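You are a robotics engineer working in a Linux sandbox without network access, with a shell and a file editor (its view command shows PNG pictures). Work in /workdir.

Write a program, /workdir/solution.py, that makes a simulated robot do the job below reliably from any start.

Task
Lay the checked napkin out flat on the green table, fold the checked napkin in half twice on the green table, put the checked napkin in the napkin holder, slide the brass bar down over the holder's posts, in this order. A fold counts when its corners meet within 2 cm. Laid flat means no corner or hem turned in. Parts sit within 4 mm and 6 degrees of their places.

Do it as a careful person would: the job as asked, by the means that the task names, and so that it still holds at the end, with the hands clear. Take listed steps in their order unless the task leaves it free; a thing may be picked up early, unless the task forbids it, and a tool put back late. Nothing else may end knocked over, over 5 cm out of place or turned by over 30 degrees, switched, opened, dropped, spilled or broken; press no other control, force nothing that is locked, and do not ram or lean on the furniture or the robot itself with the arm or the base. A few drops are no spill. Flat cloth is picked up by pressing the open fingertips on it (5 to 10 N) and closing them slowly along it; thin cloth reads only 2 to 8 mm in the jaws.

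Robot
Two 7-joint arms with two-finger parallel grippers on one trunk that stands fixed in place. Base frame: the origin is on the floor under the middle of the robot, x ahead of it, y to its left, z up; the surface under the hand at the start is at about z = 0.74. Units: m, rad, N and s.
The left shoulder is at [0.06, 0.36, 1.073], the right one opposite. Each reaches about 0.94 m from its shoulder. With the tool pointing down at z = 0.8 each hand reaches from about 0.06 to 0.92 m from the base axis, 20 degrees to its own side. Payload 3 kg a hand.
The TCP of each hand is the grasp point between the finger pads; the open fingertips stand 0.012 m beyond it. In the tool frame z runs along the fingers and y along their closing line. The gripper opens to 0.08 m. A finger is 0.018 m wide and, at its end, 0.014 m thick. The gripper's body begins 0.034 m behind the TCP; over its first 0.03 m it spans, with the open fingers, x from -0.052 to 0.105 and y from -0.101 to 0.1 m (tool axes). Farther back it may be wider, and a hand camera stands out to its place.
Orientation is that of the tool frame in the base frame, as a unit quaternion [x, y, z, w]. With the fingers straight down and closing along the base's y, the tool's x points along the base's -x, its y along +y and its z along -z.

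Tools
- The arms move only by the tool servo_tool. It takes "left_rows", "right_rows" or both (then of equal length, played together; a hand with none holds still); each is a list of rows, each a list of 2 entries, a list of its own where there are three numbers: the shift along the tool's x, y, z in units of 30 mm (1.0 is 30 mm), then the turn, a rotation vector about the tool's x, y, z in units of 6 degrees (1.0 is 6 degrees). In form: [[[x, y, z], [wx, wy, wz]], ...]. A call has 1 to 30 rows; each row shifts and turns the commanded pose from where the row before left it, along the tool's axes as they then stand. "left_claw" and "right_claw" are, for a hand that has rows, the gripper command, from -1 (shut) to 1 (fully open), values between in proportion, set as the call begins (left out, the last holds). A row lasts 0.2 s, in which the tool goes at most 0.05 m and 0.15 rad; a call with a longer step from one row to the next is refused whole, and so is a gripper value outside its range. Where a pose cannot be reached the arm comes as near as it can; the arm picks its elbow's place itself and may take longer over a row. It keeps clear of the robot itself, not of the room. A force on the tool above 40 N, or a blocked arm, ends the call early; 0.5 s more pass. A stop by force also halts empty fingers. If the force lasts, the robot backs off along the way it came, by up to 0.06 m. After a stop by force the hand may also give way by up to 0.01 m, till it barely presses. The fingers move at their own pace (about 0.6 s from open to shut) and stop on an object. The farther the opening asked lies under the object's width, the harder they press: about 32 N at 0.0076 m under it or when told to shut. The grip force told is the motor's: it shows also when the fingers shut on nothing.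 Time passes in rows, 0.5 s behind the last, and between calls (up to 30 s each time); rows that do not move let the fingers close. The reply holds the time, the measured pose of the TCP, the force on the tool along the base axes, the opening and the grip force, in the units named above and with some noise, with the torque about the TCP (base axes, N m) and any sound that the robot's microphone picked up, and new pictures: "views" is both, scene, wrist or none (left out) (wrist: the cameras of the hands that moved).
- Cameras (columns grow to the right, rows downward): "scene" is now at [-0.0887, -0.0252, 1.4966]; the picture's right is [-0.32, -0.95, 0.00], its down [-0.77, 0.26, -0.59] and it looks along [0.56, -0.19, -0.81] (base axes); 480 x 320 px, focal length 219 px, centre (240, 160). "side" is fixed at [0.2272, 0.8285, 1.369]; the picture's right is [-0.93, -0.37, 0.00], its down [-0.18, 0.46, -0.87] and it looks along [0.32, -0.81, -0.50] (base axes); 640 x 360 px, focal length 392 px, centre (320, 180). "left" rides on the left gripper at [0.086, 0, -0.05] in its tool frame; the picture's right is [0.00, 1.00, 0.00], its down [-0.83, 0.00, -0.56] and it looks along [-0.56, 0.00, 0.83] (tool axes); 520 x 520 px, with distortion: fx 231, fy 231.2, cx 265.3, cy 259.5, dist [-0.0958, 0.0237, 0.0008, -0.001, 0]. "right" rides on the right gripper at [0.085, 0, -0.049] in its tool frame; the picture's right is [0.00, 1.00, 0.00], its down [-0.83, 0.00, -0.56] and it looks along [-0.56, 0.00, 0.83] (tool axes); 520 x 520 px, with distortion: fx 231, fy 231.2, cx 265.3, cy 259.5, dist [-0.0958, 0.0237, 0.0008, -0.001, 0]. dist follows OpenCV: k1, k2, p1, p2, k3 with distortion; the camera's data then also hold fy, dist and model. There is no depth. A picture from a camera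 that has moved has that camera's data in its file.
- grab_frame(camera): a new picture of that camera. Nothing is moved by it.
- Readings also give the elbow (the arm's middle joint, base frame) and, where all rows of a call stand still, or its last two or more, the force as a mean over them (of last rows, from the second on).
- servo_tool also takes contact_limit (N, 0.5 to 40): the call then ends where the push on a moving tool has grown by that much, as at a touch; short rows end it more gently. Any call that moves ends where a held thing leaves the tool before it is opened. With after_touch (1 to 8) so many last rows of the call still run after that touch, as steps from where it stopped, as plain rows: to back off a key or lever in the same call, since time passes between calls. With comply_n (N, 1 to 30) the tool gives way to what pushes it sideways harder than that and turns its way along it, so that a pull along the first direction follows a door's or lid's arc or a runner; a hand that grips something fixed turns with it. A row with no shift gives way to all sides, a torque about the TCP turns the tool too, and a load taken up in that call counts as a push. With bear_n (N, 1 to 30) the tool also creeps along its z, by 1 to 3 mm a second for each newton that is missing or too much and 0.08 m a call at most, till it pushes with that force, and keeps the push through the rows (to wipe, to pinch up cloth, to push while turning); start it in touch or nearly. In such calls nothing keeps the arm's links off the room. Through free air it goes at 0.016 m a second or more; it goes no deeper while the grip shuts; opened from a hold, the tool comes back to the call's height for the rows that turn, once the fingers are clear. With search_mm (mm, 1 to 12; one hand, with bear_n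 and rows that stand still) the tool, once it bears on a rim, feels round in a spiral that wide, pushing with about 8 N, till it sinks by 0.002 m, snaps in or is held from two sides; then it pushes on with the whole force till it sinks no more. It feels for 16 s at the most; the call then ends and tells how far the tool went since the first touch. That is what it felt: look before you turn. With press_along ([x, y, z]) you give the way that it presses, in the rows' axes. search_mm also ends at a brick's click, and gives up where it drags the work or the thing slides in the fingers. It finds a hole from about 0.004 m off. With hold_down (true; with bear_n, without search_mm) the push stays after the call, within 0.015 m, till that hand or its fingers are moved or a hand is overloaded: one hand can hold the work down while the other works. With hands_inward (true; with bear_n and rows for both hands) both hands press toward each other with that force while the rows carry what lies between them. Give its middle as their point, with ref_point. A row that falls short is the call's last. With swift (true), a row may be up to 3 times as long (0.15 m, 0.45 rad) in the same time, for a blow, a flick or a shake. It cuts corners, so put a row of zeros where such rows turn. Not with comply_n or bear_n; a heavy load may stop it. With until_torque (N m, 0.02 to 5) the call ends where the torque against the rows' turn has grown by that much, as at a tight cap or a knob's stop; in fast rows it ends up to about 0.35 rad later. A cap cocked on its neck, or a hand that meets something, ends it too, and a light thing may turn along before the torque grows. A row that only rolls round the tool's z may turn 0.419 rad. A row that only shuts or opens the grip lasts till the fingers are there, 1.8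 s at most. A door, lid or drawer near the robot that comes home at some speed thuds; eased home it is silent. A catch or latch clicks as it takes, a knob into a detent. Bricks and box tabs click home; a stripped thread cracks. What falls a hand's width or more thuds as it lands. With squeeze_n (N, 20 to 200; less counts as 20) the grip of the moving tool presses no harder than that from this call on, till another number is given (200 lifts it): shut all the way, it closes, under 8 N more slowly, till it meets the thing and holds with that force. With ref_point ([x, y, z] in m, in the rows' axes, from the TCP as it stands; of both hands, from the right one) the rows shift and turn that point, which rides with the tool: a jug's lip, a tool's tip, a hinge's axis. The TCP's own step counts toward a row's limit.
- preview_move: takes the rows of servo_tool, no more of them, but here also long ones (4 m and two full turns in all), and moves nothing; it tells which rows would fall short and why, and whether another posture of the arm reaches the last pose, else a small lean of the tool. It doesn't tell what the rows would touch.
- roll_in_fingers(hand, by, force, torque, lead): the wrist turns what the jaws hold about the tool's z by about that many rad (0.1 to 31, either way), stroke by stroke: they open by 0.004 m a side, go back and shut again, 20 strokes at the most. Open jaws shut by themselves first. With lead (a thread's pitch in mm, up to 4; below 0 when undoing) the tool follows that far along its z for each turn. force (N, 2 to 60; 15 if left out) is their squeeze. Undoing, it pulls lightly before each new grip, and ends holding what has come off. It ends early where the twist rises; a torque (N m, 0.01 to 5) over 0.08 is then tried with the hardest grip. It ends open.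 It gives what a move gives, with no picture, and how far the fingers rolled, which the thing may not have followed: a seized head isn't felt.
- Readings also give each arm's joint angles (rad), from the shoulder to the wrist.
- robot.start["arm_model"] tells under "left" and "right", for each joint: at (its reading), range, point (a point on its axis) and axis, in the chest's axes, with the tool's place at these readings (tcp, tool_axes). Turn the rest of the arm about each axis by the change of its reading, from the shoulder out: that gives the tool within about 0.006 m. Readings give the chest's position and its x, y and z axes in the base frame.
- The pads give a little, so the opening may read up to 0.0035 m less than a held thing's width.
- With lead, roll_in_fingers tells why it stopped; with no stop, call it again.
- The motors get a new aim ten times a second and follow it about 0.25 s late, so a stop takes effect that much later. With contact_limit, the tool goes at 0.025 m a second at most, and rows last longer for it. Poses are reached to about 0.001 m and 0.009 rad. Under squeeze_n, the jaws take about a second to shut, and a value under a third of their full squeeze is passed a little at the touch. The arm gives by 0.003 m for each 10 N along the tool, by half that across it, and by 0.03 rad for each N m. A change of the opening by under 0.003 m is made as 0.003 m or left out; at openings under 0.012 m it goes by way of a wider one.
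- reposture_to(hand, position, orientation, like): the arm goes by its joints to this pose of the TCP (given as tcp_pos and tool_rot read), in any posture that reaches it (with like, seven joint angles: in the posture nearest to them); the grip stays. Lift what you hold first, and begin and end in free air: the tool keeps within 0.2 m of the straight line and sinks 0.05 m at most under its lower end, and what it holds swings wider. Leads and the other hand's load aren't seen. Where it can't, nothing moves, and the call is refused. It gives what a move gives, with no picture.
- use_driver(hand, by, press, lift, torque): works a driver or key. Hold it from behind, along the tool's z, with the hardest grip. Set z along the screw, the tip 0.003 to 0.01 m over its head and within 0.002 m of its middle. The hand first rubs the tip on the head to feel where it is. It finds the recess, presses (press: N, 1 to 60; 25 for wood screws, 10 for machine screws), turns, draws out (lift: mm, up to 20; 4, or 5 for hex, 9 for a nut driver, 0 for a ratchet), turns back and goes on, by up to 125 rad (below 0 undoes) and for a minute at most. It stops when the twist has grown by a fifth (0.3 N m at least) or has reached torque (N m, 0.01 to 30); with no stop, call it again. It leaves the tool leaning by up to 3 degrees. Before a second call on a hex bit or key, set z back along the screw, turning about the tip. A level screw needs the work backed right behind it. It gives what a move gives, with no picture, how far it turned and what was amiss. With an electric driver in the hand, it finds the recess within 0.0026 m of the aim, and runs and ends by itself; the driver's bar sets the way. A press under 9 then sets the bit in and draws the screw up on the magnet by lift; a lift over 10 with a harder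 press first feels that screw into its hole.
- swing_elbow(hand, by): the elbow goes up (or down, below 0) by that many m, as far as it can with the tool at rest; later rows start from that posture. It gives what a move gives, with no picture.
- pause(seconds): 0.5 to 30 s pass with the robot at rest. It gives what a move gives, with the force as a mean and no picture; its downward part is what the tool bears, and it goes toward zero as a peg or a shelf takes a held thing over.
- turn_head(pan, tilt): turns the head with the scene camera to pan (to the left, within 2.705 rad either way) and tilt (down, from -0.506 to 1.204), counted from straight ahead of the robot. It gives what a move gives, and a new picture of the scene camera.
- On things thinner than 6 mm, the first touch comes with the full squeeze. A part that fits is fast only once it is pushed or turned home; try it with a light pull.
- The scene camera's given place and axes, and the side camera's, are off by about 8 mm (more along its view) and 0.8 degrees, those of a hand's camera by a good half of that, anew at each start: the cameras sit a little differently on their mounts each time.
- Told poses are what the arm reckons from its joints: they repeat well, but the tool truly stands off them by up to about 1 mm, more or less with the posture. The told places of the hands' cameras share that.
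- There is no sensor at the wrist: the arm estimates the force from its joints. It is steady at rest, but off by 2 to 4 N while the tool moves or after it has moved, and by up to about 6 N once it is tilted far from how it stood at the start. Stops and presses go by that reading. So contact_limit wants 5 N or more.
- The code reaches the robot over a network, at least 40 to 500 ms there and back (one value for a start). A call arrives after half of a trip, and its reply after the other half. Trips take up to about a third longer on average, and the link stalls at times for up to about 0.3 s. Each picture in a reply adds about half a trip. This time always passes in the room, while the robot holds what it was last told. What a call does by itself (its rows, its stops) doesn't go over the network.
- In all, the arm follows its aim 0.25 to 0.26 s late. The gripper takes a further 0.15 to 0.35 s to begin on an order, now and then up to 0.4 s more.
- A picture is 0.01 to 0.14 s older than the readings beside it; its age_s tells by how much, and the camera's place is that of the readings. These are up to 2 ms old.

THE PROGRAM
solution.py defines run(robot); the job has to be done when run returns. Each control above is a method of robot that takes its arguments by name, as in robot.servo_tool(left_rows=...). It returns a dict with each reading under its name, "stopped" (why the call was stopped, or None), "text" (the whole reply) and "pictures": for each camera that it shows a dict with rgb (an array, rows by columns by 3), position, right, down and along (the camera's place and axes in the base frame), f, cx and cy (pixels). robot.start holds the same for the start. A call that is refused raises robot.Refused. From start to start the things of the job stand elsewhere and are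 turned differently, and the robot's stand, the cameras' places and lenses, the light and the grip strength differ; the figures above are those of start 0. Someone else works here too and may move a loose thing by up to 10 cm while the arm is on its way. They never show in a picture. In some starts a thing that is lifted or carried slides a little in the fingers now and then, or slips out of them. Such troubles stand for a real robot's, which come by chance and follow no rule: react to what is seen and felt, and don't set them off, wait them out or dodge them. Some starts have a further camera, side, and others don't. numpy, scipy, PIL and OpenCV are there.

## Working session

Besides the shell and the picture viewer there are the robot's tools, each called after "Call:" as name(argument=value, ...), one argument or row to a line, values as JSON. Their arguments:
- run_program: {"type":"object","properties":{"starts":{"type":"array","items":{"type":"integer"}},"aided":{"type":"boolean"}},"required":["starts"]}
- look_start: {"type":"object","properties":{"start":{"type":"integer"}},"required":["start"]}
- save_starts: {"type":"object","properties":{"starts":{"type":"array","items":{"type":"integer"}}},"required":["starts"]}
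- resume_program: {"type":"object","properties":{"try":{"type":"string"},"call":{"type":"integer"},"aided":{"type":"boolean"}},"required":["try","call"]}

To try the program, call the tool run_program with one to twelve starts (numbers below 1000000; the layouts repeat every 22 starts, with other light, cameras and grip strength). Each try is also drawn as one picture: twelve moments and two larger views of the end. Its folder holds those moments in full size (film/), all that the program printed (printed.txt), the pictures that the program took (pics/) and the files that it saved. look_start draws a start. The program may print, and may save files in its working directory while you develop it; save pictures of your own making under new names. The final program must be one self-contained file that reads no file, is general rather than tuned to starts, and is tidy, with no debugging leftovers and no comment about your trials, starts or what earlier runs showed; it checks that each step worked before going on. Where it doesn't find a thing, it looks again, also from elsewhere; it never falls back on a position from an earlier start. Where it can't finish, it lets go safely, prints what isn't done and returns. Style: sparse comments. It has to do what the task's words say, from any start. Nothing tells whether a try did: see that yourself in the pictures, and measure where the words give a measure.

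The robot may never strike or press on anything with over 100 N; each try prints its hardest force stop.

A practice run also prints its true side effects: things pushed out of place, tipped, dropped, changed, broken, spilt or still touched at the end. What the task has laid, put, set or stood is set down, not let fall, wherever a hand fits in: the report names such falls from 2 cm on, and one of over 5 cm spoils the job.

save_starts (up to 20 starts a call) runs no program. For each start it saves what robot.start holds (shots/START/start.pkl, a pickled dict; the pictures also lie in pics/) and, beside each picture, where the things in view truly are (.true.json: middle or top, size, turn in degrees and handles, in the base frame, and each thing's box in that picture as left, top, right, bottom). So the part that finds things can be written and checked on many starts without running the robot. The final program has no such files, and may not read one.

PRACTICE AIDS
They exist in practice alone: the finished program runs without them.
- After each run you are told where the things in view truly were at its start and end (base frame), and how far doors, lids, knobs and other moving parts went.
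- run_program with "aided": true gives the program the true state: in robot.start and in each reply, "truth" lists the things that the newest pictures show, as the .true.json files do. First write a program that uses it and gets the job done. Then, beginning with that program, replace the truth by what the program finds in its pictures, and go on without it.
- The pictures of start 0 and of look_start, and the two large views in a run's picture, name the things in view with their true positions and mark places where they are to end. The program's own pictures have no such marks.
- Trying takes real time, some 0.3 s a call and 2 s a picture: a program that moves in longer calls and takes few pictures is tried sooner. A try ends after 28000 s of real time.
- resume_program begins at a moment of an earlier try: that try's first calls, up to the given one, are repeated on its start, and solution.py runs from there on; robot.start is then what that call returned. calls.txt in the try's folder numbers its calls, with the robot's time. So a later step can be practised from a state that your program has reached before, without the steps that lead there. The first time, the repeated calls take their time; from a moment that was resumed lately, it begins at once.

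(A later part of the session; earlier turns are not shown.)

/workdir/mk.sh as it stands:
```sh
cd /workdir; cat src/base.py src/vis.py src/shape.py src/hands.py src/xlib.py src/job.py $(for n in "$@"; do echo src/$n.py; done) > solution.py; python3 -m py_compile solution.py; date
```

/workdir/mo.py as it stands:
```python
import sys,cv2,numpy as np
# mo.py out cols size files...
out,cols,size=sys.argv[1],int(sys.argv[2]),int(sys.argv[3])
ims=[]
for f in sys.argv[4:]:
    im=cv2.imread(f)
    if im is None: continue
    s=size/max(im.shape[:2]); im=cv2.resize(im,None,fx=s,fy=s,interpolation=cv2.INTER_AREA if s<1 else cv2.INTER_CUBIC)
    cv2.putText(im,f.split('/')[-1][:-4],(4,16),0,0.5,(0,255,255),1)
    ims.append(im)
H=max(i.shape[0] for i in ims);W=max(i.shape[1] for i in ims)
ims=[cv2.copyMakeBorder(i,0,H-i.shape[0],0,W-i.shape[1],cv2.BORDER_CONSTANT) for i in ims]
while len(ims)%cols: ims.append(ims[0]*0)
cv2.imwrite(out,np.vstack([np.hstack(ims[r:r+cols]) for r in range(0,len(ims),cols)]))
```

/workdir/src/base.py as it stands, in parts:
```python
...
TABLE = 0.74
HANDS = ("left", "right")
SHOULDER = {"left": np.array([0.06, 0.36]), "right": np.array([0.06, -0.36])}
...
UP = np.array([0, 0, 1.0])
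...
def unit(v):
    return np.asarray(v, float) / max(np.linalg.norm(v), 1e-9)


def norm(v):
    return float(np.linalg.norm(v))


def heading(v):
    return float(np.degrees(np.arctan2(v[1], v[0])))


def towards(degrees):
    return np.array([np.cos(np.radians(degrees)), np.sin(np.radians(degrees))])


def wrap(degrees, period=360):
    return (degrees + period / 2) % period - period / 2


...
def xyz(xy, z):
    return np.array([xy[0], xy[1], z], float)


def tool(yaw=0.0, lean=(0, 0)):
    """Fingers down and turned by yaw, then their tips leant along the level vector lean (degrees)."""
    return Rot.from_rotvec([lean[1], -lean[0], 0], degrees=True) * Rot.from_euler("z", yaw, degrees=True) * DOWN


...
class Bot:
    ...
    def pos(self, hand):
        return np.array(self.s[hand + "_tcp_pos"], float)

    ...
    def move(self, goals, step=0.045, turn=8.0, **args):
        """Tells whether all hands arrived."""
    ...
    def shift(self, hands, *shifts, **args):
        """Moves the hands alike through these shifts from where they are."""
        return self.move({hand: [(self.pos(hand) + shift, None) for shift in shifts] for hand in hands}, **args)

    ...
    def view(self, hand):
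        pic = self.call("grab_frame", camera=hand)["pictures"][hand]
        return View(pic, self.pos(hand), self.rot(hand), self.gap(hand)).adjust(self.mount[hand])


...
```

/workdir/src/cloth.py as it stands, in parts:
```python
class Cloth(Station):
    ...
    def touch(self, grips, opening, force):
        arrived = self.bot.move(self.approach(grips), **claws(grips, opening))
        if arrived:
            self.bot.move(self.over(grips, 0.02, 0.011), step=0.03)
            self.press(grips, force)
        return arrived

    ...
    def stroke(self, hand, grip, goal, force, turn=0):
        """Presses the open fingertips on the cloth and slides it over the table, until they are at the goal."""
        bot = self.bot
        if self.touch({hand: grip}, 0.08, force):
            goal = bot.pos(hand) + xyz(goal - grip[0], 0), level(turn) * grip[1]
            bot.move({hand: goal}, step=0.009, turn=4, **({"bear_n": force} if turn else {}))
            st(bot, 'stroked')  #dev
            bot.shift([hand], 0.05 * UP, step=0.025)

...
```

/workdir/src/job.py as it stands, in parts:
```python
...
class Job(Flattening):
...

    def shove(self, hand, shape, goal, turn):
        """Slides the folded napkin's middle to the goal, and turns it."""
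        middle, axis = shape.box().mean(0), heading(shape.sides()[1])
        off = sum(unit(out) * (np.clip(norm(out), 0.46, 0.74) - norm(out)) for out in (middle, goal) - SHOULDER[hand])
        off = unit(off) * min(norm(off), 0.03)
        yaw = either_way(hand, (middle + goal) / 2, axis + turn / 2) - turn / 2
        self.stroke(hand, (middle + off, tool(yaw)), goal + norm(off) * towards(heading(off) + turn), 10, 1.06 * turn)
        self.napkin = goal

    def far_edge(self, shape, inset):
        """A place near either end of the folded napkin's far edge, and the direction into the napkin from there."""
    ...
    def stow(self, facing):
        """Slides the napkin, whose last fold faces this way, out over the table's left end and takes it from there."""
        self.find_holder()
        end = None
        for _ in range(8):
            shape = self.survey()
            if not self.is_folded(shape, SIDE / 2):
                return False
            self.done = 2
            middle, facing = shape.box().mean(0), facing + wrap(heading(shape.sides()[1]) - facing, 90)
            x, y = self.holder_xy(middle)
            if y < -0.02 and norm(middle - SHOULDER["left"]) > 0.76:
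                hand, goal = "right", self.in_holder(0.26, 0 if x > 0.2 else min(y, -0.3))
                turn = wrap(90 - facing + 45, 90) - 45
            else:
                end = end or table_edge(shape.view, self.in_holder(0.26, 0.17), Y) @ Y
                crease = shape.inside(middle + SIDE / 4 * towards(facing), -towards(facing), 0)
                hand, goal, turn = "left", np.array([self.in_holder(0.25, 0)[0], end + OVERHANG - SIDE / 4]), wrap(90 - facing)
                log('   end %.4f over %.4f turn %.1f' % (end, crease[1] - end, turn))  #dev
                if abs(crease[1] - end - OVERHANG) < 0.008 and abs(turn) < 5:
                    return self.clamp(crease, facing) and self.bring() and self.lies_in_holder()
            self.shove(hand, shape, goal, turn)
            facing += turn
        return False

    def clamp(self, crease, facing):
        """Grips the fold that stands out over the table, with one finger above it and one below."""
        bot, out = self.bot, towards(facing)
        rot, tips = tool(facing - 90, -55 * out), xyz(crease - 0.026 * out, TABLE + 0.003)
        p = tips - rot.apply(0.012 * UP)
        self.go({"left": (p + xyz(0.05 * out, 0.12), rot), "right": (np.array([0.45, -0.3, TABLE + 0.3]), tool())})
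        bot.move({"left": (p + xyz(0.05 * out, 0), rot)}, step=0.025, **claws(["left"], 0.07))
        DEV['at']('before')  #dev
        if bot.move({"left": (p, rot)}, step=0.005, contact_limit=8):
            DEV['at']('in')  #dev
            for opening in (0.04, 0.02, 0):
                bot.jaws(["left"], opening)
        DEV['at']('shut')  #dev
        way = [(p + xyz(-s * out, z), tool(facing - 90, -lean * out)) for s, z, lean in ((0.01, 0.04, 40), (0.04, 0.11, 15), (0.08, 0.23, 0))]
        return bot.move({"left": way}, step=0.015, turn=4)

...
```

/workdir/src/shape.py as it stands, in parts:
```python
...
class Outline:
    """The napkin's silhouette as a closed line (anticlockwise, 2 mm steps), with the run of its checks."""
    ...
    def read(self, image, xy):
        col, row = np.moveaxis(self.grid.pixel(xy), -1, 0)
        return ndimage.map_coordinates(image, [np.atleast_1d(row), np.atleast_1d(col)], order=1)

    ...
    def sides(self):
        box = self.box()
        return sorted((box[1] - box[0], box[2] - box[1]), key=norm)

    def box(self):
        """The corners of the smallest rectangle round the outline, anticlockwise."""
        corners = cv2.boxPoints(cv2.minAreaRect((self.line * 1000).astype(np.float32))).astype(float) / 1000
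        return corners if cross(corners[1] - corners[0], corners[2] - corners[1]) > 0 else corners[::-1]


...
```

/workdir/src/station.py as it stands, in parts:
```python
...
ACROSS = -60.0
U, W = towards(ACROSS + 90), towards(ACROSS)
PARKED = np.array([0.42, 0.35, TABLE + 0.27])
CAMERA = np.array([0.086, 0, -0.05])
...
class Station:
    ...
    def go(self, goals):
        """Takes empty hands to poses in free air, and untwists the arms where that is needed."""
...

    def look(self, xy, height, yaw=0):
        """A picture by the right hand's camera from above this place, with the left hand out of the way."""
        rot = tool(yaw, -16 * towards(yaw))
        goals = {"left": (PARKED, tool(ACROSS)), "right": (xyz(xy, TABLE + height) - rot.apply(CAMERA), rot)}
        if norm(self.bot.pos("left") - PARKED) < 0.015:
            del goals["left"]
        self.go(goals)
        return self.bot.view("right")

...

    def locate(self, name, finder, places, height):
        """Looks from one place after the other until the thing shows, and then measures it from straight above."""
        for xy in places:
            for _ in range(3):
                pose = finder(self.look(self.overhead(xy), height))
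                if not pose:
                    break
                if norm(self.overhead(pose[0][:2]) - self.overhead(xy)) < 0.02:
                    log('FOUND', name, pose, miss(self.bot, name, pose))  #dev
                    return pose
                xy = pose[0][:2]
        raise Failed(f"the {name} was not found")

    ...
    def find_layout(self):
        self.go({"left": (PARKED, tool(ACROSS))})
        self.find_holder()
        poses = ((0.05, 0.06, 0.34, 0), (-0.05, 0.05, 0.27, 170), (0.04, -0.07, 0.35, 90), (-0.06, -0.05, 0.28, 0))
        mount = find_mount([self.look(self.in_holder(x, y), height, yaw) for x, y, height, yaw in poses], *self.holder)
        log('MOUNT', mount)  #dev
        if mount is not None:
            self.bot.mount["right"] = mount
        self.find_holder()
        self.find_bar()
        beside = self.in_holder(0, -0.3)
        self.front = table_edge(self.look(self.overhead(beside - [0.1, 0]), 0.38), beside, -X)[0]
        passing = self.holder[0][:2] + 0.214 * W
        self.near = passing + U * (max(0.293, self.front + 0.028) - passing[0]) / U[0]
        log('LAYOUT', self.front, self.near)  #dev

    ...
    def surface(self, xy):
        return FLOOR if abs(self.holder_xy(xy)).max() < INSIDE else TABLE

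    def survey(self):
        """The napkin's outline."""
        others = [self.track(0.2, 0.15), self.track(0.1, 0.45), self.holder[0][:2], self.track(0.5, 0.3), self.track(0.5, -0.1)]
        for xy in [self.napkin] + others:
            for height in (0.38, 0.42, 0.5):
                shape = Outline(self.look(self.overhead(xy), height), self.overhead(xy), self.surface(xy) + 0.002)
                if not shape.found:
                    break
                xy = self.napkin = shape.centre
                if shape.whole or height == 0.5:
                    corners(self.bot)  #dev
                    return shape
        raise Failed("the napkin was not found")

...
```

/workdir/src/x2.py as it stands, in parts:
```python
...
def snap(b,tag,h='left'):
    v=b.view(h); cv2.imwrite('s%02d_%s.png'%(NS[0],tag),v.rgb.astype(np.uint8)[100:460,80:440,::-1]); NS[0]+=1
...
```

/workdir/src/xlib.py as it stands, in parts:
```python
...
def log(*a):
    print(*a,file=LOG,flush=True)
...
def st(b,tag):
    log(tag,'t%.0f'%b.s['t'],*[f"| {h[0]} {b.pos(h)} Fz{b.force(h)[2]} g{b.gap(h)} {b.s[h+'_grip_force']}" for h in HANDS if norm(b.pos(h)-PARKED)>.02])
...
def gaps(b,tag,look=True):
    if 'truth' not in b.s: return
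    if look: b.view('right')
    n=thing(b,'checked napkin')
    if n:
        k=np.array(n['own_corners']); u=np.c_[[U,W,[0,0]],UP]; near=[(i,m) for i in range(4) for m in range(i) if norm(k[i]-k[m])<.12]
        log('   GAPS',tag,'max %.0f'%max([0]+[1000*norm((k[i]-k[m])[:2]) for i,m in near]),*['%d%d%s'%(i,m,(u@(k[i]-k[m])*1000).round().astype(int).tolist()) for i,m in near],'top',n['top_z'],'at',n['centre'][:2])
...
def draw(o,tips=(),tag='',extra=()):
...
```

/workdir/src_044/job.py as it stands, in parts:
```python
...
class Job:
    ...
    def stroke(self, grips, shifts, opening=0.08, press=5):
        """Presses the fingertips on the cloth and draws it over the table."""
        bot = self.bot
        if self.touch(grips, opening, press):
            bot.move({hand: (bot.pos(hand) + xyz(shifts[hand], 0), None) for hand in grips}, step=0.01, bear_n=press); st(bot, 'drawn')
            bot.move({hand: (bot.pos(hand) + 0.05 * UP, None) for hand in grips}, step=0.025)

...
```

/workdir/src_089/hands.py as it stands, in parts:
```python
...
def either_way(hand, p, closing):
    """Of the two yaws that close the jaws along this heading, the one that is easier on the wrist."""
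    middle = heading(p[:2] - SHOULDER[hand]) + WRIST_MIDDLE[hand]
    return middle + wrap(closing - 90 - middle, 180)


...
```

```bash
cd /workdir; cat src/vis.py src/shape.py src/xlib.py src/x2.py src/guard.py q.sh last.sh mk.py
```

```text
class View:
    """A picture with its camera's place; 'blind' marks the pixels that the own gripper hides."""

    def __init__(self, pic, tcp=None, rot=None, gap=0.08):
        self.rgb = np.array(pic["rgb"], np.float32)
        self.told = np.array(pic["position"], float), Rot.from_matrix(np.array([pic["right"], pic["down"], pic["along"]], float).T)
        self.adjust(np.zeros(6))
        self.K = np.array([[pic["f"], 0, pic["cx"]], [0, pic.get("fy", pic["f"]), pic["cy"]], [0, 0, 1.0]])
        self.dist = np.array(pic.get("dist", np.zeros(5)), float)
        self.blind = np.zeros(self.rgb.shape[:2], np.uint8)
        if tcp is not None:
            g = gap / 2
            parts = [[(x, s * y, z) for x in (-0.016, 0.016) for y, z in shape] for s in (-1, 1) for shape in (
                [(g - 0.008, 0.018), (g + 0.02, 0.018), (g - 0.008, -0.02), (g + 0.028, -0.02)],
                [(g - 0.002, -0.01), (g + 0.026, -0.005), (g + 0.005, -0.05), (g + 0.05, -0.05)])]
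            for part in parts:
                uv = self.project(tcp + rot.apply(part))[0]
                cv2.fillConvexPoly(self.blind, cv2.convexHull(uv.round().astype(np.int32)), 1)
            self.blind[int(self.project(tcp + rot.apply([0.02, 0, -0.025]))[0][1]):] = 1
        smooth = cv2.blur(self.rgb, (5, 5))
        green = is_green(smooth) & (self.blind == 0)
        self.table = np.median(smooth[green], axis=0) if green.sum() > 500 else np.array([120.0, 145.0, 112.0])

    def tints(self, rgb):
        """How much redder, bluer and brighter than the table these colours are."""
        (red, blue), (red0, blue0) = hues(rgb), hues(self.table)
        return red - red0, blue - blue0, rgb[..., 1] / self.table[1]

    def adjust(self, mount):
        """Puts the camera off its told place by a shift and a turn in its own axes."""
        (p, rot), self.adjusted = self.told, mount.any()
        self.p, self.R = p + rot.apply(mount[:3]), (rot * Rot.from_rotvec(mount[3:])).as_matrix()
        return self

    def project(self, points):
        c = (np.asarray(points) - self.p) @ self.R
        z = np.maximum(c[..., 2], 1e-4)
        x, y = c[..., 0] / z, c[..., 1] / z
        r2 = np.minimum(x * x + y * y, 4.0)
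        k1, k2, p1, p2, k3 = self.dist
        k = 1 + r2 * (k1 + r2 * (k2 + r2 * k3))
        u = x * k + 2 * p1 * x * y + p2 * (r2 + 2 * x * x)
        v = y * k + 2 * p2 * x * y + p1 * (r2 + 2 * y * y)
        uv = np.stack([self.K[0, 0] * u + self.K[0, 2], self.K[1, 1] * v + self.K[1, 2]], -1)
        return np.clip(uv, -2000, 2000), (c[..., 2] > 0.005) & (r2 < 4.0)

    def sample(self, points):
        uv, ahead = self.project(points)
        uv = uv.astype(np.float32)
        rgb = cv2.remap(self.rgb, uv, None, cv2.INTER_LINEAR)
        blind = cv2.remap(self.blind, uv, None, cv2.INTER_NEAREST, borderMode=cv2.BORDER_CONSTANT, borderValue=1)
        return rgb, ahead & (blind == 0)


class Grid:
    """A level raster; rows run along x and columns along y."""

    def __init__(self, centre, size, res):
        self.res = res
        self.shape = tuple(int(s / res) for s in np.broadcast_to(size, 2))
        self.origin = np.array(centre[:2], float) - res * (np.array(self.shape) - 1) / 2
        self.xy = self.origin + res * np.stack(np.indices(self.shape), -1)

    def at(self, z):
        return np.dstack([self.xy, np.full(self.shape, z)])

    def world(self, col_row):
        return self.origin + self.res * np.asarray(col_row, float)[..., ::-1]

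    def pixel(self, xy):
        return ((np.asarray(xy)[..., :2] - self.origin) / self.res)[..., ::-1]


def disc(radius):
    return cv2.getStructuringElement(cv2.MORPH_ELLIPSE, (2 * int(radius) + 1,) * 2)


def grow(mask, radius):
    return cv2.dilate(mask.astype(np.uint8), disc(radius)) > 0


def shrink(mask, radius):
    return cv2.erode(mask.astype(np.uint8), disc(radius)) > 0


def hues(rgb):
    rgb = np.asarray(rgb, np.float32) + 3
    return np.log(rgb[..., 0] / rgb[..., 1]), np.log(rgb[..., 2] / rgb[..., 1])


def is_green(rgb):
    red, blue = hues(rgb)
    return (red < -0.06) & (blue < -0.02) & (rgb[..., 1] > 30)


def cloth_mask(view, grid, z):
    """The napkin's silhouette on a level raster, and the cells of the raster that the view covers."""
    rgb, seen = view.sample(grid.at(z))
    red, blue, _ = view.tints(cv2.GaussianBlur(rgb, (0, 0), 0.0008 / grid.res))
    checks = seen & (red > 0.65) & (blue > 0.1 - 0.2 * red) & (rgb[..., 0] > 30)
    checks = grow(shrink(checks, 0.002 / grid.res + 0.5), 0.002 / grid.res + 0.5)
    wood = cv2.blur(blue, (5, 5)) < -0.12 - 0.1 * red
    near = grow(checks, 0.03 / grid.res)
    body = shrink(grow(checks, 0.02 / grid.res), 0.02 / grid.res)
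    mask = seen & near & ((red > 0.14) | (body & (rgb[..., 0] > 245))) & (body | ~wood)
    mask = shrink(grow(shrink(mask, 1), 4), 3)
    labels, n = ndimage.label(mask)
    if not (checks & mask).any():
        return np.zeros_like(mask), seen
    best = np.argmax(np.bincount(labels[checks & mask]))
    return ndimage.binary_fill_holes(labels == best), seen


SIDE = 0.33
CHECK = SIDE / 28
BITE = 0.06


class Outline:
    """The napkin's silhouette as a closed line (anticlockwise, 2 mm steps), with the run of its checks."""

    def __init__(self, view, centre, z, size=(0.7, 0.9)):
        self.view = view
        self.grid = grid = Grid(centre, size, 0.0015)
        self.mask, seen = cloth_mask(view, grid, z)
        self.area = self.mask.sum() * grid.res ** 2
        self.share = self.area / SIDE ** 2
        self.found = self.share > 0.02
        if not self.found:
            return
        seen[[0, -1]] = seen[:, [0, -1]] = False
        self.whole = not (grow(self.mask, 2) & ~seen).any()
        self.centre = grid.xy[self.mask].mean(0)
        self.rgb = view.sample(grid.at(z))[0]
        line = max(cv2.findContours(self.mask.astype(np.uint8), cv2.RETR_EXTERNAL, cv2.CHAIN_APPROX_NONE)[0], key=len)
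        line = ndimage.gaussian_filter1d(grid.world(line[:, 0]), 1.0, axis=0, mode="wrap")
        if cross(line, np.roll(line, -1, 0)).sum() < 0:
            line = line[::-1]
        line = np.vstack([line, line[:1]])
        run = np.r_[0, np.cumsum(np.linalg.norm(np.diff(line, axis=0), axis=1))]
        self.line = np.stack([np.interp(np.arange(0, run[-1], 0.002), run, c) for c in line.T], 1)
        self.depth = (ndimage.distance_transform_edt(self.mask) - ndimage.distance_transform_edt(~self.mask)) * grid.res
        self.stripes = np.sqrt(np.maximum(view.tints(self.rgb)[0] - 0.15, 0))
        xx, xy, yy = (ndimage.gaussian_filter(self.stripes, 2, order=order) for order in ((2, 0), (1, 1), (0, 2)))
        weave = (xx - yy + 2j * xy) ** 2 * (self.depth > 0.007)
        self.weave = ndimage.gaussian_filter(weave, 7) / (ndimage.gaussian_filter(np.abs(weave), 7) + 1e-12)

    def read(self, image, xy):
        col, row = np.moveaxis(self.grid.pixel(xy), -1, 0)
        return ndimage.map_coordinates(image, [np.atleast_1d(row), np.atleast_1d(col)], order=1)

    def askew(self, xy, direction):
        """The angle between a direction and the checks at these places, in degrees."""
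        return abs(wrap(np.degrees(np.angle(self.read(self.weave, xy).mean())) / 4 - heading(direction), 90))

    def tips(self):
        """The convex vertices; 'score' tells how much each looks like one of the napkin's own corners."""
        line, n = self.line, len(self.line)
        back, ahead = np.roll(line, 11, 0) - line, np.roll(line, -11, 0) - line
        angle = np.degrees(np.arctan2(cross(ahead, back), (ahead * back).sum(1))) % 360
        tips = []
        for i in np.flatnonzero((angle <= ndimage.minimum_filter1d(angle, 19, mode="wrap")) & (angle < 158)):
            arms = [line[(i + s * np.arange(3, 19)) % n] for s in (1, -1)]
            (p, a, bend_a), (q, b, bend_b) = fit_line(arms[0]), fit_line(arms[1])
            opening = np.degrees(np.arctan2(cross(a, b), a @ b)) % 360
            at = p + a * cross(q - p, b) / cross(a, b) if 40 < opening < 140 else line[i]
            blunt = norm(at - line[i])
            at = at if blunt < 0.008 else line[i]
            inward = towards(heading(a) + opening / 2)
            skew = np.hypot(self.askew(at + 0.025 * a + 0.012 * inward, a), self.askew(at + 0.025 * b + 0.012 * inward, b))
            cost = ((opening - 90) / 20) ** 2 + (skew / 20) ** 2 + (blunt / 0.009) ** 2 + ((bend_a + bend_b) / 0.005) ** 2
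            tips.append(dict(at=at, index=i, ahead=a, back=b, inward=inward, opening=opening, blunt=blunt, score=np.exp(-cost)))
        return tips

    def hems(self, tips):
        """Pairs of tips with the cloth to the left of their chord, and the log odds that one whole hem joins them."""
        line, n, cells = self.line, len(self.line), self.grid.xy[self.mask]
        tangent = (np.roll(line, -6, 0) - np.roll(line, 6, 0)) @ [1, 1j]
        tangent /= np.abs(tangent) + 1e-9
        along_checks = (self.read(self.weave, line + 0.014 * np.c_[-tangent.imag, tangent.real]) / tangent ** 4).real
        bulk = [np.sum(np.linalg.norm(cells - tip["at"], axis=1) < 0.06) * self.grid.res ** 2 / (np.pi * 0.03 ** 2) for tip in tips]
        for a, bulk_a in zip(tips, bulk):
            for b, bulk_b in zip(tips, bulk):
                arc = (a["index"] + np.arange((b["index"] - a["index"]) % n)) % n
                along = unit(b["at"] - a["at"])
                if 0.19 < norm(b["at"] - a["at"]) < 0.42 and np.mean(cross(cells - a["at"], along) > 0) < 0.35:
                    bulge = max(cross(line[arc] - a["at"], along).max(), 0)
                    yield a, b, (1.1 + 1.7 * (a["score"] + b["score"]) - 1.45 * (bulk_a + bulk_b) - 19 * bulge
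                                 - 14 * abs(0.002 * len(arc) - SIDE) + 1.8 * along_checks[arc[8:-8]].mean())

    def bite(self, target, closing):
        """The place near the target where both open fingertips stand well on the cloth."""
        shifts = np.mgrid[-0.04:0.041:0.002, -0.04:0.041:0.002].reshape(2, -1).T
        cost = np.linalg.norm(shifts, axis=1)
        for side in (-1, 1):
            cost += 1.5 * np.maximum(0.008 - self.read(self.depth, target + shifts + side * (BITE / 2 + 0.005) * towards(closing)), 0)
        return target + shifts[cost.argmin()]

    def inside(self, start, way, depth):
        """The first place that lies this deep within the outline, on a ray that begins a little before start."""
        ray = start + np.outer(np.arange(-0.04, 0.12, 0.001), way)
        return ray[np.argmax(self.read(self.depth, ray) >= depth)]

    def halfway(self, a, b):
        """The place between two hems that has equally many checks to either side, and the number of all these checks."""
        along, run = unit(b - a), np.arange(0, norm(b - a), 0.001)
        band = a + run[:, None, None] * along + np.linspace(-CHECK, CHECK, 12)[:, None] * left_of(along)
        profile = self.read(self.stripes, band).mean(1)
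        wave = (profile - ndimage.gaussian_filter1d(profile, 15)) * np.exp(-1j * np.pi * run / CHECK)
        count = np.unwrap(np.angle(ndimage.gaussian_filter1d(wave, 14, mode="constant"))) / np.pi + run / CHECK + 0.5
        return a + along * np.interp(round((count[0] + count[-1]) / 2), count, run), count[-1] - count[0]

    def corners(self, first):
        """The outline's four outermost places, anticlockwise from the one that lies most in the direction first."""
        box = np.roll(self.box(), -np.argmax(self.box() @ first), 0)
        return np.array([self.line[np.argmax(self.line @ (box[i] - box[i - 2]))] for i in range(4)])

    def sides(self):
        box = self.box()
        return sorted((box[1] - box[0], box[2] - box[1]), key=norm)

    def box(self):
        """The corners of the smallest rectangle round the outline, anticlockwise."""
        corners = cv2.boxPoints(cv2.minAreaRect((self.line * 1000).astype(np.float32))).astype(float) / 1000
        return corners if cross(corners[1] - corners[0], corners[2] - corners[1]) > 0 else corners[::-1]


def fit_line(points):
    middle = points.mean(0)
    along = np.linalg.svd(points - middle, full_matrices=False)[2][0]
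    along = along if along @ (points[-1] - points[0]) > 0 else -along
    return middle, along, np.std(cross(points - middle, along))

import time,pickle
np.set_printoptions(precision=3,suppress=True,linewidth=250,legacy='1.25')
T0=time.time()
DEV=dict(moves=80,real=2400,bar=False,each=lambda b,g:0,at=lambda tag:0)
LOG=open('log.txt','w')
def log(*a):
    print(*a,file=LOG,flush=True)
def thing(b,name):
    return next((t for t in b.s.get('truth',None) or [] if t['name']==name and 'centre' in t),None)
def st(b,tag):
    log(tag,'t%.0f'%b.s['t'],*[f"| {h[0]} {b.pos(h)} Fz{b.force(h)[2]} g{b.gap(h)} {b.s[h+'_grip_force']}" for h in HANDS if norm(b.pos(h)-PARKED)>.02])
def corners(b):
    n=thing(b,'checked napkin')
    if n: log('     K call',NCALL[0],'real %.0f'%(time.time()-T0),n['own_corners'],n['lies_open'],'top',n['top_z'])
    else: log('     K call',NCALL[0],'real %.0f'%(time.time()-T0),'[[]] 0 top')
def gaps(b,tag,look=True):
    if 'truth' not in b.s: return
    if look: b.view('right')
    n=thing(b,'checked napkin')
    if n:
        k=np.array(n['own_corners']); u=np.c_[[U,W,[0,0]],UP]; near=[(i,m) for i in range(4) for m in range(i) if norm(k[i]-k[m])<.12]
        log('   GAPS',tag,'max %.0f'%max([0]+[1000*norm((k[i]-k[m])[:2]) for i,m in near]),*['%d%d%s'%(i,m,(u@(k[i]-k[m])*1000).round().astype(int).tolist()) for i,m in near],'top',n['top_z'],'at',n['centre'][:2])
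def miss(b,name,pose):
    t=thing(b,name)
    return t and np.r_[(pose[0]-t['centre'])[:2]*1000,(pose[0][2]-t['centre'][2])*1000,wrap(pose[1]-t['yaw'],180)].round(1)
def bar_off(b):
    if 'truth' not in b.s: return
    b.view('right'); t,h=thing(b,'brass bar'),thing(b,'napkin holder')
    return t and h and (np.subtract(t['centre'],h['centre'])*1000,wrap(t['yaw']-h['yaw'],90))
_call=Bot.call
NCALL=[0]
def _logged(self,name,**a):
    r=_call(self,name,**a); NCALL[0]+=1
    extra=[l for l in r['text'].split('\n') if not l.startswith(('t:','left_','right_','chest','head','left joints allow','right joints allow','stops so far'))]
    if extra and name!='grab_frame': log('   !!',NCALL[0],name,r['t'],' / '.join(extra)[:220])
    return r
Bot.call=_logged
NPIC=[0]
def draw(o,tips=(),tag='',extra=()):
    if not o.found: return
    im=o.rgb.clip(0,255).astype(np.uint8).copy()
    for t in tips:
        c=tuple(o.grid.pixel(t['at']).round().astype(int).tolist())
        cv2.circle(im,c,4,(0,0,255) if t['score']>.3 else (255,255,0),1); cv2.putText(im,'%.0f'%(100*t['score']),(c[0]+5,c[1]),0,.6,(0,0,0),2)
    for p in extra: cv2.drawMarker(im,tuple(o.grid.pixel(p).round().astype(int).tolist()),(0,255,255),0,13,2)
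    r,c=o.grid.pixel(o.centre)[::-1]
    im=cv2.getRectSubPix(im,(380,380),(float(c),float(r)))
    cv2.imwrite('d%02d_%s.png'%(NPIC[0],tag),im[:,:,::-1]); NPIC[0]+=1
NKEEP=[0]
def keep(b,view,tag):
    pickle.dump(dict({k:(v.astype(np.uint8) if k=='rgb' else v) for k,v in view.__dict__.items()},truth=b.s.get('truth')),open('k%02d_%s.pkl'%(NKEEP[0],tag),'wb')); NKEEP[0]+=1
import os
def variant():
    q=open('/workdir/queue.txt').read().strip().split('\n')
    for i,l in enumerate(q):
        try: os.close(os.open('/workdir/locks/%d'%i,os.O_CREAT|os.O_EXCL))
        except FileExistsError: continue
        log('=== VARIANT',l); return l
    return q[-1]
NS=[0]
def snap(b,tag,h='left'):
    v=b.view(h); cv2.imwrite('s%02d_%s.png'%(NS[0],tag),v.rgb.astype(np.uint8)[100:460,80:440,::-1]); NS[0]+=1
def run(robot):
    j=Job(robot); j.holder=(np.array([.441,-.019,RIM]),90); j.bar=(np.array([.277,-.019,BAR_TOP]),90); j.front=.2; j.near=np.array([.293,-.351])
    j.bot.mount['right']=np.array([.004,.001,-.003,-.002,.004,-.009]); j.napkin=np.array([.5,-.364])
    exec(variant(),globals(),dict(j=j,b=j.bot))
def teller(b,o,u,z=TABLE):
    def at(tag,pic=None):
        snap(b,tag,pic or 'left'); n=thing(b,'checked napkin'); f=lambda p:(np.c_[[u,left_of(u),[0,0]],UP]@(p-xyz(o,z))*1000).round().astype(int).tolist()
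        if not n: return
        k=np.array(n['own_corners']); log('   AT',tag,*[f(k[i]) for i in (1,0,3,2)],'tips',f(b.tips('left')),'g',b.gap('left'),'top',n['top_z'],'max %.0f'%max(1000*norm((p-q)[:2]) for p in k for q in k))
    return at
def stow(j,facing=30):
    at=teller(j.bot,j.in_holder(0,0),X,FLOOR); DEV['at']=at; j.stow(facing); at('end')
_run=run
def run(robot):
    import traceback
    try: _run(robot)
    except Exception: log('CRASH',traceback.format_exc()); print('CRASH')
# q.sh 'variant' ...
rm -rf /workdir/locks; mkdir /workdir/locks; printf '%s\n' "$@" > /workdir/queue.txt
# last.sh cols size runs...
c=$1; z=$2; shift; shift; f=""
for r in "$@"; do grep -h -E "VARIANT|AT |!!|MISS|CRASH|Error|folded\?" /workdir/runs/${r}*/log.txt | cut -c1-200; f="$f $(ls /workdir/runs/${r}*/s*.png | grep -v -E "_($SKIP).png" | tr '\n' ' ')"; done
python3 /workdir/mo.py /workdir/v/a.png $c $z $f; date
# mk.py [final | key=value ...]
import sys,re,py_compile
final=sys.argv[1:]==['final']
parts=['base','vis','shape','hands','parts']+([] if final else ['xlib'])+['station','cloth','job']
out=[]
for p in parts:
    for l in open(f'/workdir/src/{p}.py'):
        if final and '#dev=' in l: l=re.match(' *',l).group()+l.split('#dev=')[1]
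        elif final and '#dev' in l: continue
        out.append(l)
s=''.join(out)
if not final:
    for a in sys.argv[1:]:
        if '=' in a: s+='DEV.update(%s)\n'%a
        else: s+=open(f'/workdir/src/{a}.py').read()
open('/workdir/solution.py','w').write(s); py_compile.compile('/workdir/solution.py',doraise=True)
```

```bash
cd /workdir; cp -r src src_090; python3 - <<'E'
import re
def sub(f,a,b):
    s=open(f).read(); assert a in s,(f,a); open(f,'w').write(s.replace(a,b,1))
f='src/station.py'
sub(f,'PARKED = np.array([0.42, 0.35, TABLE + 0.27])','PARKED = {"left": np.array([0.42, 0.35, TABLE + 0.27]), "right": np.array([0.45, -0.4, TABLE + 0.3])}')
s=open(f).read()
a=s.index('    def look(self'); b=s.index('    def locate(')
s=s[:a]+'''    def alone(self, hand):
        """The goal that takes the other hand out of this one's way, unless it is there already."""
        other = HANDS[hand == "left"]
        return {other: (PARKED[other], tool(ACROSS * (other == "left")))} if norm(self.bot.pos(other) - PARKED[other]) > 0.015 else {}

    def look(self, xy, height, yaw=0, hand="right"):
        """A picture by the hand's camera from above this place."""
        rot = tool(yaw, -16 * towards(yaw))
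        self.go({**self.alone(hand), hand: (xyz(xy, TABLE + height) - rot.apply(CAMERA), rot)})
        return self.bot.view(hand)

    def overhead(self, xy, hand="right"):
        """The place nearest to xy over which the hand's camera can stand."""
        out = xy - SHOULDER[hand]
        return SHOULDER[hand] + unit(out) * np.clip(norm(out), 0.32, 0.66)

'''+s[b:]
s=s.replace('self.go({"left": (PARKED, tool(ACROSS))})','self.go(self.alone("right"))')
s=s.replace('''                shape = Outline(self.look(self.overhead(xy), height), self.overhead(xy), self.surface(xy) + 0.002)
''','''                hand = "left" if norm(xy - SHOULDER["right"]) > max(norm(xy - SHOULDER["left"]), 0.66) else "right"
                shape = Outline(self.look(self.overhead(xy, hand), height, hand=hand), self.overhead(xy, hand), self.surface(xy) + 0.002)
''')
open(f,'w').write(s)
sub('src/xlib.py','norm(b.pos(h)-PARKED)>.02','norm(b.pos(h)-PARKED[h])>.02')
sub('src/xlib.py',"    if look: b.view('right')\n    n=thing","    if look: b.view('right')\n    n=thing")
f='src/job.py'
s=open(f).read()
a=s.index('        off = sum(unit(out)'); b=s.index('        self.napkin = goal\n')
s=s[:a]+'''        yaw = either_way(hand, (middle + goal) / 2, axis + turn / 2) - turn / 2
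        if self.alone(hand):
            self.go(self.alone(hand))
        self.stroke(hand, (middle, tool(yaw)), goal, 10, 1.06 * turn)
'''+s[b:]
s=s.replace('''self.go({"left": (p + xyz(0.05 * out, 0.12), rot), "right": (np.array([0.45, -0.3, TABLE + 0.3]), tool())})''','''self.go({**self.alone("left"), "left": (p + xyz(0.05 * out, 0.12), rot)})''')
open(f,'w').write(s)
E
sed -i 's/grep -h -E "VARIANT|AT |/grep -h -E "VARIANT|AT |GAPS|end |/' last.sh
python3 mk.py x2 guard; sh q.sh 'stow(j)'
```

```text
(no output)
```

Call:
resume_program(
  try="068_start2",
  call=298,
  aided=true,
)

```text
start 2: the program ran to its end; ended at 661 s after 14 calls; force stops 0; side effects: none; picture: runs/091_start2/film.png
truly, at the start (base frame, m): checked napkin middle [0.547, -0.731, 0.76], its own corners [[0.65, -0.701, 0.741], [0.567, -0.777, 0.741], [0.573, -0.781, 0.778], [0.492, -0.62, 0.741]], 26% lying open; green table top [0.596, -0.3, 0.74], turned -90.0 degrees; napkin holder top [0.442, -0.02, 0.756], turned -90.0 degrees; brass bar middle [0.277, -0.02, 0.757], turned -90.0 degrees; napkin holder middle [0.442, -0.02, 0.784], turned -90.0 degrees; slim maple board middle [0.405, -0.02, 0.745], turned -90.0 degrees
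truly, at the end (base frame, m): checked napkin middle [0.683, -0.353, 0.743], its own corners [[0.592, -0.278, 0.741], [0.6, -0.275, 0.741], [0.621, -0.283, 0.75], [0.599, -0.284, 0.751]], 27% lying open; green table top [0.596, -0.3, 0.74], turned -90.0 degrees; napkin holder top [0.442, -0.02, 0.756], turned -90.0 degrees; brass bar middle [0.277, -0.02, 0.757], turned -90.0 degrees; napkin holder middle [0.442, -0.02, 0.784], turned -90.0 degrees
```

```bash
cd /workdir; SKIP=xx sh last.sh 4 360 091; ls runs/091*/
```

```text
=== VARIANT stow(j)
folded? 0.1737 0.1749 fill 0.971
   GAPS FOLDED max 9 10[9, -2, 0] 20[6, 4, 9] 21[-4, 6, 9] 30[4, 3, 9] 31[-5, 5, 9] 32[-2, -1, 0] top 0.756 at [0.46, -0.364]
folded? 0.1729 0.1830 fill 0.944
   GAPS FOLDED max 29 10[8, 1, 0] 20[23, 19, 9] 21[14, 17, 9] 30[3, 9, 10] 31[-5, 7, 10] 32[-20, -10, 1] top 0.759 at [0.683, -0.353]
   AT end [159, -256, -15] [151, -259, -15] [158, -265, -5] [180, -264, -6] tips [-20, 370, 242] g 0.0801 top 0.759 max 29
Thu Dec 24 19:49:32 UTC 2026
calls.txt
d00_folded.png
d01_folded.png
film
film.png
k00_folded.pkl
k01_folded.pkl
log.txt
pics
printed.txt
s00_end.png
solution.py
```

```bash
cd /workdir; cat runs/091*/log.txt | cut -c1-220; python3 mo.py v/a.png 2 500 runs/091*/d*.png; ls runs/088*/ runs/089*/; grep -h -E "VARIANT|GAPS|touch|stroked" runs/088*/log.txt runs/089*/log.txt | cut -c1-200
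```

```text
=== VARIANT stow(j)
   part 0.77 0.77 [ 0.442 -0.019  0.774] 90.0448825329542
FOUND napkin holder (array([ 0.442, -0.019,  0.774]), 90.0448825329542) [ -0.3   1.4 -10.    0. ]
     K call 4 real 5 [[0.35, -0.336, 0.741], [0.357, -0.33, 0.741], [0.357, -0.337, 0.75], [0.355, -0.337, 0.75]] 0.26 top 0.756
folded? 0.1737 0.1749 fill 0.971
   GAPS FOLDED max 9 10[9, -2, 0] 20[6, 4, 9] 21[-4, 6, 9] 30[4, 3, 9] 31[-5, 5, 9] 32[-2, -1, 0] top 0.756 at [0.46, -0.364]
touch1 [-1.] t648 | r [ 0.464 -0.363  0.755] Fz10.3 g0.0801 0.1
stroked t654 | r [ 0.703 -0.361  0.755] Fz9.0 g0.0801 0.0
     K call 13 real 47 [[0.592, -0.278, 0.741], [0.6, -0.275, 0.741], [0.621, -0.283, 0.75], [0.599, -0.284, 0.751]] 0.27 top 0.759
folded? 0.1729 0.1830 fill 0.944
   GAPS FOLDED max 29 10[8, 1, 0] 20[23, 19, 9] 21[14, 17, 9] 30[3, 9, 10] 31[-5, 7, 10] 32[-20, -10, 1] top 0.759 at [0.683, -0.353]
   AT end [159, -256, -15] [151, -259, -15] [158, -265, -5] [180, -264, -6] tips [-20, 370, 242] g 0.0801 top 0.759 max 29
runs/088_start2/:
calls.txt
d00_folded.png
film
film.png
k00_folded.pkl
log.txt
pics
printed.txt
s00_start.png
s01_lift.png
s02_wall.png
s03_half.png
s04_laid.png
s05_free.png
s06_iron.png
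s07_end.png
solution.py

runs/089_start2/:
calls.txt
d00_folded.png
film
film.png
k00_folded.pkl
log.txt
pics
printed.txt
s00_start.png
s01_lift.png
s02_wall.png
s03_half.png
s04_laid.png
s05_free.png
s06_iron.png
s07_end.png
solution.py
=== VARIANT behind(j); low(j,irons=((0,0,-1,6),))
touch2 [-2.] t645 | r [ 0.464 -0.363  0.755] Fz8.5 g0.0801 0.0
stroked t651 | r [ 0.681 -0.32   0.755] Fz6.8 g0.0801 0.1
touch0 [-3.] t662 | r [ 0.683 -0.32   0.755] Fz8.2 g0.0801 0.1
stroked t670 | r [ 0.687 -0.019  0.755] Fz10.7 g0.0798 0.0
touch5 [-33.] t689 | r [ 0.627 -0.022  0.754] Fz10.1 g0.0508 0.1
touch1 [34.] t719 | r [ 0.442 -0.019  0.771] Fz6.5 g0.0042 0.0
   GAPS FOLDED max 35 10[-2, -2, -4] 20[-34, -8, -18] 21[-32, -6, -14] 30[-15, -12, -11] 31[-13, -10, -7] 32[19, -4, 7] top 0.784 at [0.463, -0.018]
=== VARIANT behind(j); low(j,span=(-.004,.07),x_end=-.025,irons=((.01,0,-1,6),))
touch0 [-3.] t643 | r [ 0.463 -0.363  0.755] Fz9.8 g0.0801 0.2
stroked t649 | r [ 0.68  -0.321  0.755] Fz10.9 g0.0801 0.1
touch2 [-1.] t662 | r [ 0.682 -0.32   0.755] Fz8.9 g0.0801 0.0
stroked t670 | r [ 0.687 -0.019  0.755] Fz10.4 g0.0801 0.0
touch4 [-26.] t688 | r [ 0.637 -0.022  0.754] Fz10.1 g0.0738 0.0
touch1 [37.] t720 | r [ 0.452 -0.018  0.771] Fz5.9 g0.0038 0.2
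   GAPS FOLDED max 53 10[0, -2, -1] 20[-44, -29, 1] 21[-45, -27, 2] 30[-26, -23, 5] 31[-26, -21, 6] 32[18, 6, 4] top 0.776 at [0.44, -0.026]
```

View /workdir/v/a.png

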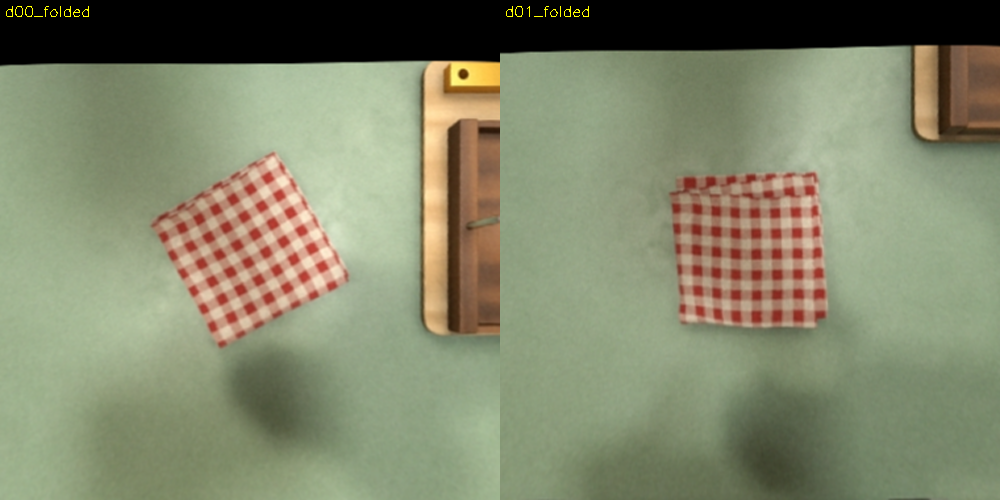

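```bash
cd /workdir; cat >> src/x2.py <<'E'
def sh(j,d,turn=0,step=.009,force=10,across=0,bear=False,opening=.08,hand='right'):
    b=j.bot; s=j.survey(); gaps(b,'S',False); m=s.box().mean(0)
    j.facing=getattr(j,'facing',30); j.facing+=wrap(heading(s.sides()[1])-j.facing,90)
    yaw=either_way(hand,m,j.facing+90+across+turn/2)-turn/2
    log('   AT shove',d,turn,step,force,across,bear,'facing %.0f'%j.facing)
    if j.touch({hand:(m,tool(yaw))},opening,force):
        b.move({hand:(b.pos(hand)+xyz(d,0),tool(yaw+1.06*turn))},step=step,turn=8 if step>.02 else 4,**({'bear_n':force} if bear else {})); st(b,'AT stroked'); b.shift([hand],.05*UP,step=.025)
    j.napkin=m+d; j.facing+=turn
def end(j): s=j.survey(); gaps(j.bot,'S',False); draw(s,[],'end'); snap(j.bot,'end','right')
E
python3 mk.py x2 guard; sh q.sh 'sh(j,.2*towards(30-50),step=.045); sh(j,.15*towards(210),step=.045); sh(j,.15*towards(30),step=.045); sh(j,.15*towards(-60),step=.045); sh(j,.15*towards(120),step=.045); end(j)' 'sh(j,.2*towards(-60)); sh(j,.15*towards(30)); sh(j,.15*towards(120)); sh(j,.1*towards(210)); end(j)'
```

```text
(no output)
```

Call:
resume_program(
  try="068_start2",
  call=298,
  aided=true,
)

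```text
start 2: the program ran to its end; ended at 706 s after 51 calls; force stops 0; side effects: none; picture: runs/092_start2/film.png
truly, at the start (base frame, m): checked napkin middle [0.547, -0.731, 0.76], its own corners [[0.65, -0.701, 0.741], [0.567, -0.777, 0.741], [0.573, -0.781, 0.778], [0.492, -0.62, 0.741]], 26% lying open; green table top [0.596, -0.3, 0.74], turned -90.0 degrees; napkin holder top [0.442, -0.02, 0.756], turned -90.0 degrees; brass bar middle [0.277, -0.02, 0.757], turned -90.0 degrees; napkin holder middle [0.442, -0.02, 0.784], turned -90.0 degrees; slim maple board middle [0.405, -0.02, 0.745], turned -90.0 degrees
truly, at the end (base frame, m): checked napkin middle [0.651, -0.431, 0.743], its own corners [[0.541, -0.403, 0.741], [0.548, -0.397, 0.741], [0.548, -0.403, 0.75], [0.546, -0.404, 0.75]], 27% lying open; green table top [0.596, -0.3, 0.74], turned -90.0 degrees; napkin holder top [0.442, -0.02, 0.756], turned -90.0 degrees; brass bar middle [0.277, -0.02, 0.757], turned -90.0 degrees; napkin holder middle [0.442, -0.02, 0.784], turned -90.0 degrees
```

Call:
resume_program(
  try="068_start2",
  call=298,
  aided=true,
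)

```text
start 2: the program ran to its end; ended at 701 s after 40 calls; force stops 0; side effects: none; picture: runs/093_start2/film.png
truly, at the start (base frame, m): checked napkin middle [0.547, -0.731, 0.76], its own corners [[0.65, -0.701, 0.741], [0.567, -0.777, 0.741], [0.573, -0.781, 0.778], [0.492, -0.62, 0.741]], 26% lying open; green table top [0.596, -0.3, 0.74], turned -90.0 degrees; napkin holder top [0.442, -0.02, 0.756], turned -90.0 degrees; brass bar middle [0.277, -0.02, 0.757], turned -90.0 degrees; napkin holder middle [0.442, -0.02, 0.784], turned -90.0 degrees; slim maple board middle [0.405, -0.02, 0.745], turned -90.0 degrees
truly, at the end (base frame, m): checked napkin middle [0.533, -0.385, 0.743], its own corners [[0.423, -0.357, 0.741], [0.431, -0.351, 0.741], [0.43, -0.357, 0.75], [0.428, -0.358, 0.75]], 27% lying open; green table top [0.596, -0.3, 0.74], turned -90.0 degrees; napkin holder top [0.442, -0.02, 0.756], turned -90.0 degrees; brass bar middle [0.277, -0.02, 0.757], turned -90.0 degrees; napkin holder middle [0.442, -0.02, 0.784], turned -90.0 degrees
```

```bash
cd /workdir; SKIP=xx sh last.sh 4 360 092 093
```

```text
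=== VARIANT sh(j,.2*towards(30-50),step=.045); sh(j,.15*towards(210),step=.045); sh(j,.15*towards(30),step=.045); sh(j,.15*towards(-60),step=.045); sh(j,.15*towards(120),step=.045); end(j)
   GAPS S max 9 10[9, -2, 0] 20[6, 4, 9] 21[-4, 6, 9] 30[4, 3, 9] 31[-5, 5, 9] 32[-2, -1, 0] top 0.756 at [0.46, -0.364]
   AT shove [ 0.188 -0.068] 0 0.045 10 0 False facing 29
AT stroked t646 | r [ 0.651 -0.431  0.755] Fz11.2 g0.0801 0.0
   GAPS S max 9 10[9, -2, 0] 20[6, 4, 9] 21[-4, 6, 9] 30[4, 3, 9] 31[-5, 5, 9] 32[-2, -1, 0] top 0.755 at [0.647, -0.431]
   AT shove [-0.13  -0.075] 0 0.045 10 0 False facing 29
AT stroked t660 | r [ 0.523 -0.504  0.755] Fz7.1 g0.0801 0.1
   GAPS S max 10 10[10, -1, 0] 20[6, 5, 9] 21[-4, 6, 9] 30[4, 3, 9] 31[-6, 5, 9] 32[-3, -2, 0] top 0.755 at [0.52, -0.505]
   AT shove [0.13  0.075] 0 0.045 10 0 False facing 29
AT stroked t673 | r [ 0.653 -0.43   0.755] Fz11.5 g0.0801 0.0
   GAPS S max 9 10[9, -2, 0] 20[6, 4, 9] 21[-4, 6, 9] 30[4, 3, 9] 31[-5, 5, 9] 32[-2, -1, 0] top 0.755 at [0.649, -0.431]
   AT shove [ 0.075 -0.13 ] 0 0.045 10 0 False facing 30
AT stroked t687 | r [ 0.728 -0.56   0.755] Fz9.1 g0.0801 0.0
   !! 40 servo_tool 691.3 right hand out of reach, approached as far as the arm can: row 7 (row 7: the arm is stretched; short by 0.006 m and 0.017 rad)
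   GAPS S max 10 10[10, -1, 0] 20[6, 5, 9] 21[-4, 6, 9] 30[4, 3, 9] 31[-6, 5, 9] 32[-3, -2, 0] top 0.755 at [0.724, -0.56]
   AT shove [-0.075  0.13 ] 0 0.045 10 0 False facing 29
AT stroked t701 | r [ 0.655 -0.431  0.755] Fz8.2 g0.0798 0.1
   GAPS S max 9 10[9, -2, 0] 20[6, 4, 9] 21[-3, 5, 9] 30[4, 3, 9] 31[-5, 5, 9] 32[-2, 0, 0] top 0.755 at [0.651, -0.431]
=== VARIANT sh(j,.2*towards(-60)); sh(j,.15*towards(30)); sh(j,.15*towards(120)); sh(j,.1*towards(210)); end(j)
   GAPS S max 9 10[9, -2, 0] 20[6, 4, 9] 21[-4, 6, 9] 30[4, 3, 9] 31[-5, 5, 9] 32[-2, -1, 0] top 0.756 at [0.46, -0.364]
   AT shove [ 0.1   -0.173] 0 0.009 10 0 False facing 29
AT stroked t648 | r [ 0.565 -0.535  0.755] Fz8.6 g0.0801 0.1
   GAPS S max 9 10[9, -2, 0] 20[5, 5, 9] 21[-4, 7, 9] 30[3, 3, 9] 31[-6, 5, 9] 32[-2, -2, 0] top 0.756 at [0.561, -0.535]
   AT shove [0.13  0.075] 0 0.009 10 0 False facing 29
AT stroked t664 | r [ 0.694 -0.462  0.755] Fz8.8 g0.0801 0.0
   GAPS S max 9 10[9, -2, 0] 20[6, 4, 9] 21[-4, 6, 9] 30[4, 3, 9] 31[-5, 5, 9] 32[-2, -1, 0] top 0.755 at [0.69, -0.463]
   AT shove [-0.075  0.13 ] 0 0.009 10 0 False facing 29
AT stroked t681 | r [ 0.62  -0.335  0.755] Fz7.7 g0.0801 0.0
   GAPS S max 9 10[9, -2, 0] 20[6, 4, 9] 21[-3, 5, 9] 30[4, 3, 9] 31[-5, 5, 9] 32[-2, 0, 0] top 0.755 at [0.617, -0.335]
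   AT shove [-0.087 -0.05 ] 0 0.009 10 0 False facing 29
AT stroked t696 | r [ 0.537 -0.384  0.755] Fz6.9 g0.0801 0.1
   GAPS S max 10 10[10, -1, 0] 20[6, 4, 9] 21[-4, 5, 9] 30[4, 3, 9] 31[-6, 5, 9] 32[-2, 0, 0] top 0.755 at [0.533, -0.385]
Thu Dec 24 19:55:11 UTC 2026
```

```bash
cd /workdir; python3 - <<'E'
def sub(f,a,b):
    s=open(f).read(); assert a in s,(f,a); open(f,'w').write(s.replace(a,b,1))
sub('src/cloth.py','step=0.009, turn=4, **({"bear_n": force} if turn else {}))','step=0.02, turn=6)')
f='src/job.py'
sub(f,'def shove(self, hand, shape, goal, turn):','def shove(self, hand, shape, crease, goal, turn):')
sub(f,'middle, axis = shape.box().mean(0), heading(shape.sides()[1])','middle = shape.box().mean(0)')
sub(f,'axis + turn / 2) - turn / 2','crease + turn / 2) - turn / 2')
sub(f,'self.shove(hand, shape, goal, turn)','self.shove(hand, shape, facing + 90, goal, turn)')
sub('src/station.py','np.clip(norm(out), 0.32, 0.66)','np.clip(norm(out), 0.32, 0.64)')
E
python3 mk.py x2 guard; sh q.sh 'stow(j)'
```

```text
(no output)
```

Call:
resume_program(
  try="068_start2",
  call=298,
  aided=true,
)

```text
start 2: the program ran to its end; ended at 704 s after 35 calls; force stops 0; side effects: none; picture: runs/094_start2/film.png
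truly, at the start (base frame, m): checked napkin middle [0.547, -0.731, 0.76], its own corners [[0.65, -0.701, 0.741], [0.567, -0.777, 0.741], [0.573, -0.781, 0.778], [0.492, -0.62, 0.741]], 26% lying open; green table top [0.596, -0.3, 0.74], turned -90.0 degrees; napkin holder top [0.442, -0.02, 0.756], turned -90.0 degrees; brass bar middle [0.277, -0.02, 0.757], turned -90.0 degrees; napkin holder middle [0.442, -0.02, 0.784], turned -90.0 degrees; slim maple board middle [0.405, -0.02, 0.745], turned -90.0 degrees
truly, at the end (base frame, m): checked napkin middle [0.688, 0.25, 0.74], its own corners [[0.597, 0.182, 0.741], [0.597, 0.192, 0.741], [0.601, 0.192, 0.749], [0.601, 0.186, 0.751]], 25% lying open; green table top [0.596, -0.3, 0.74], turned -90.0 degrees; napkin holder top [0.442, -0.02, 0.756], turned -90.0 degrees; brass bar middle [0.277, -0.02, 0.757], turned -90.0 degrees
```

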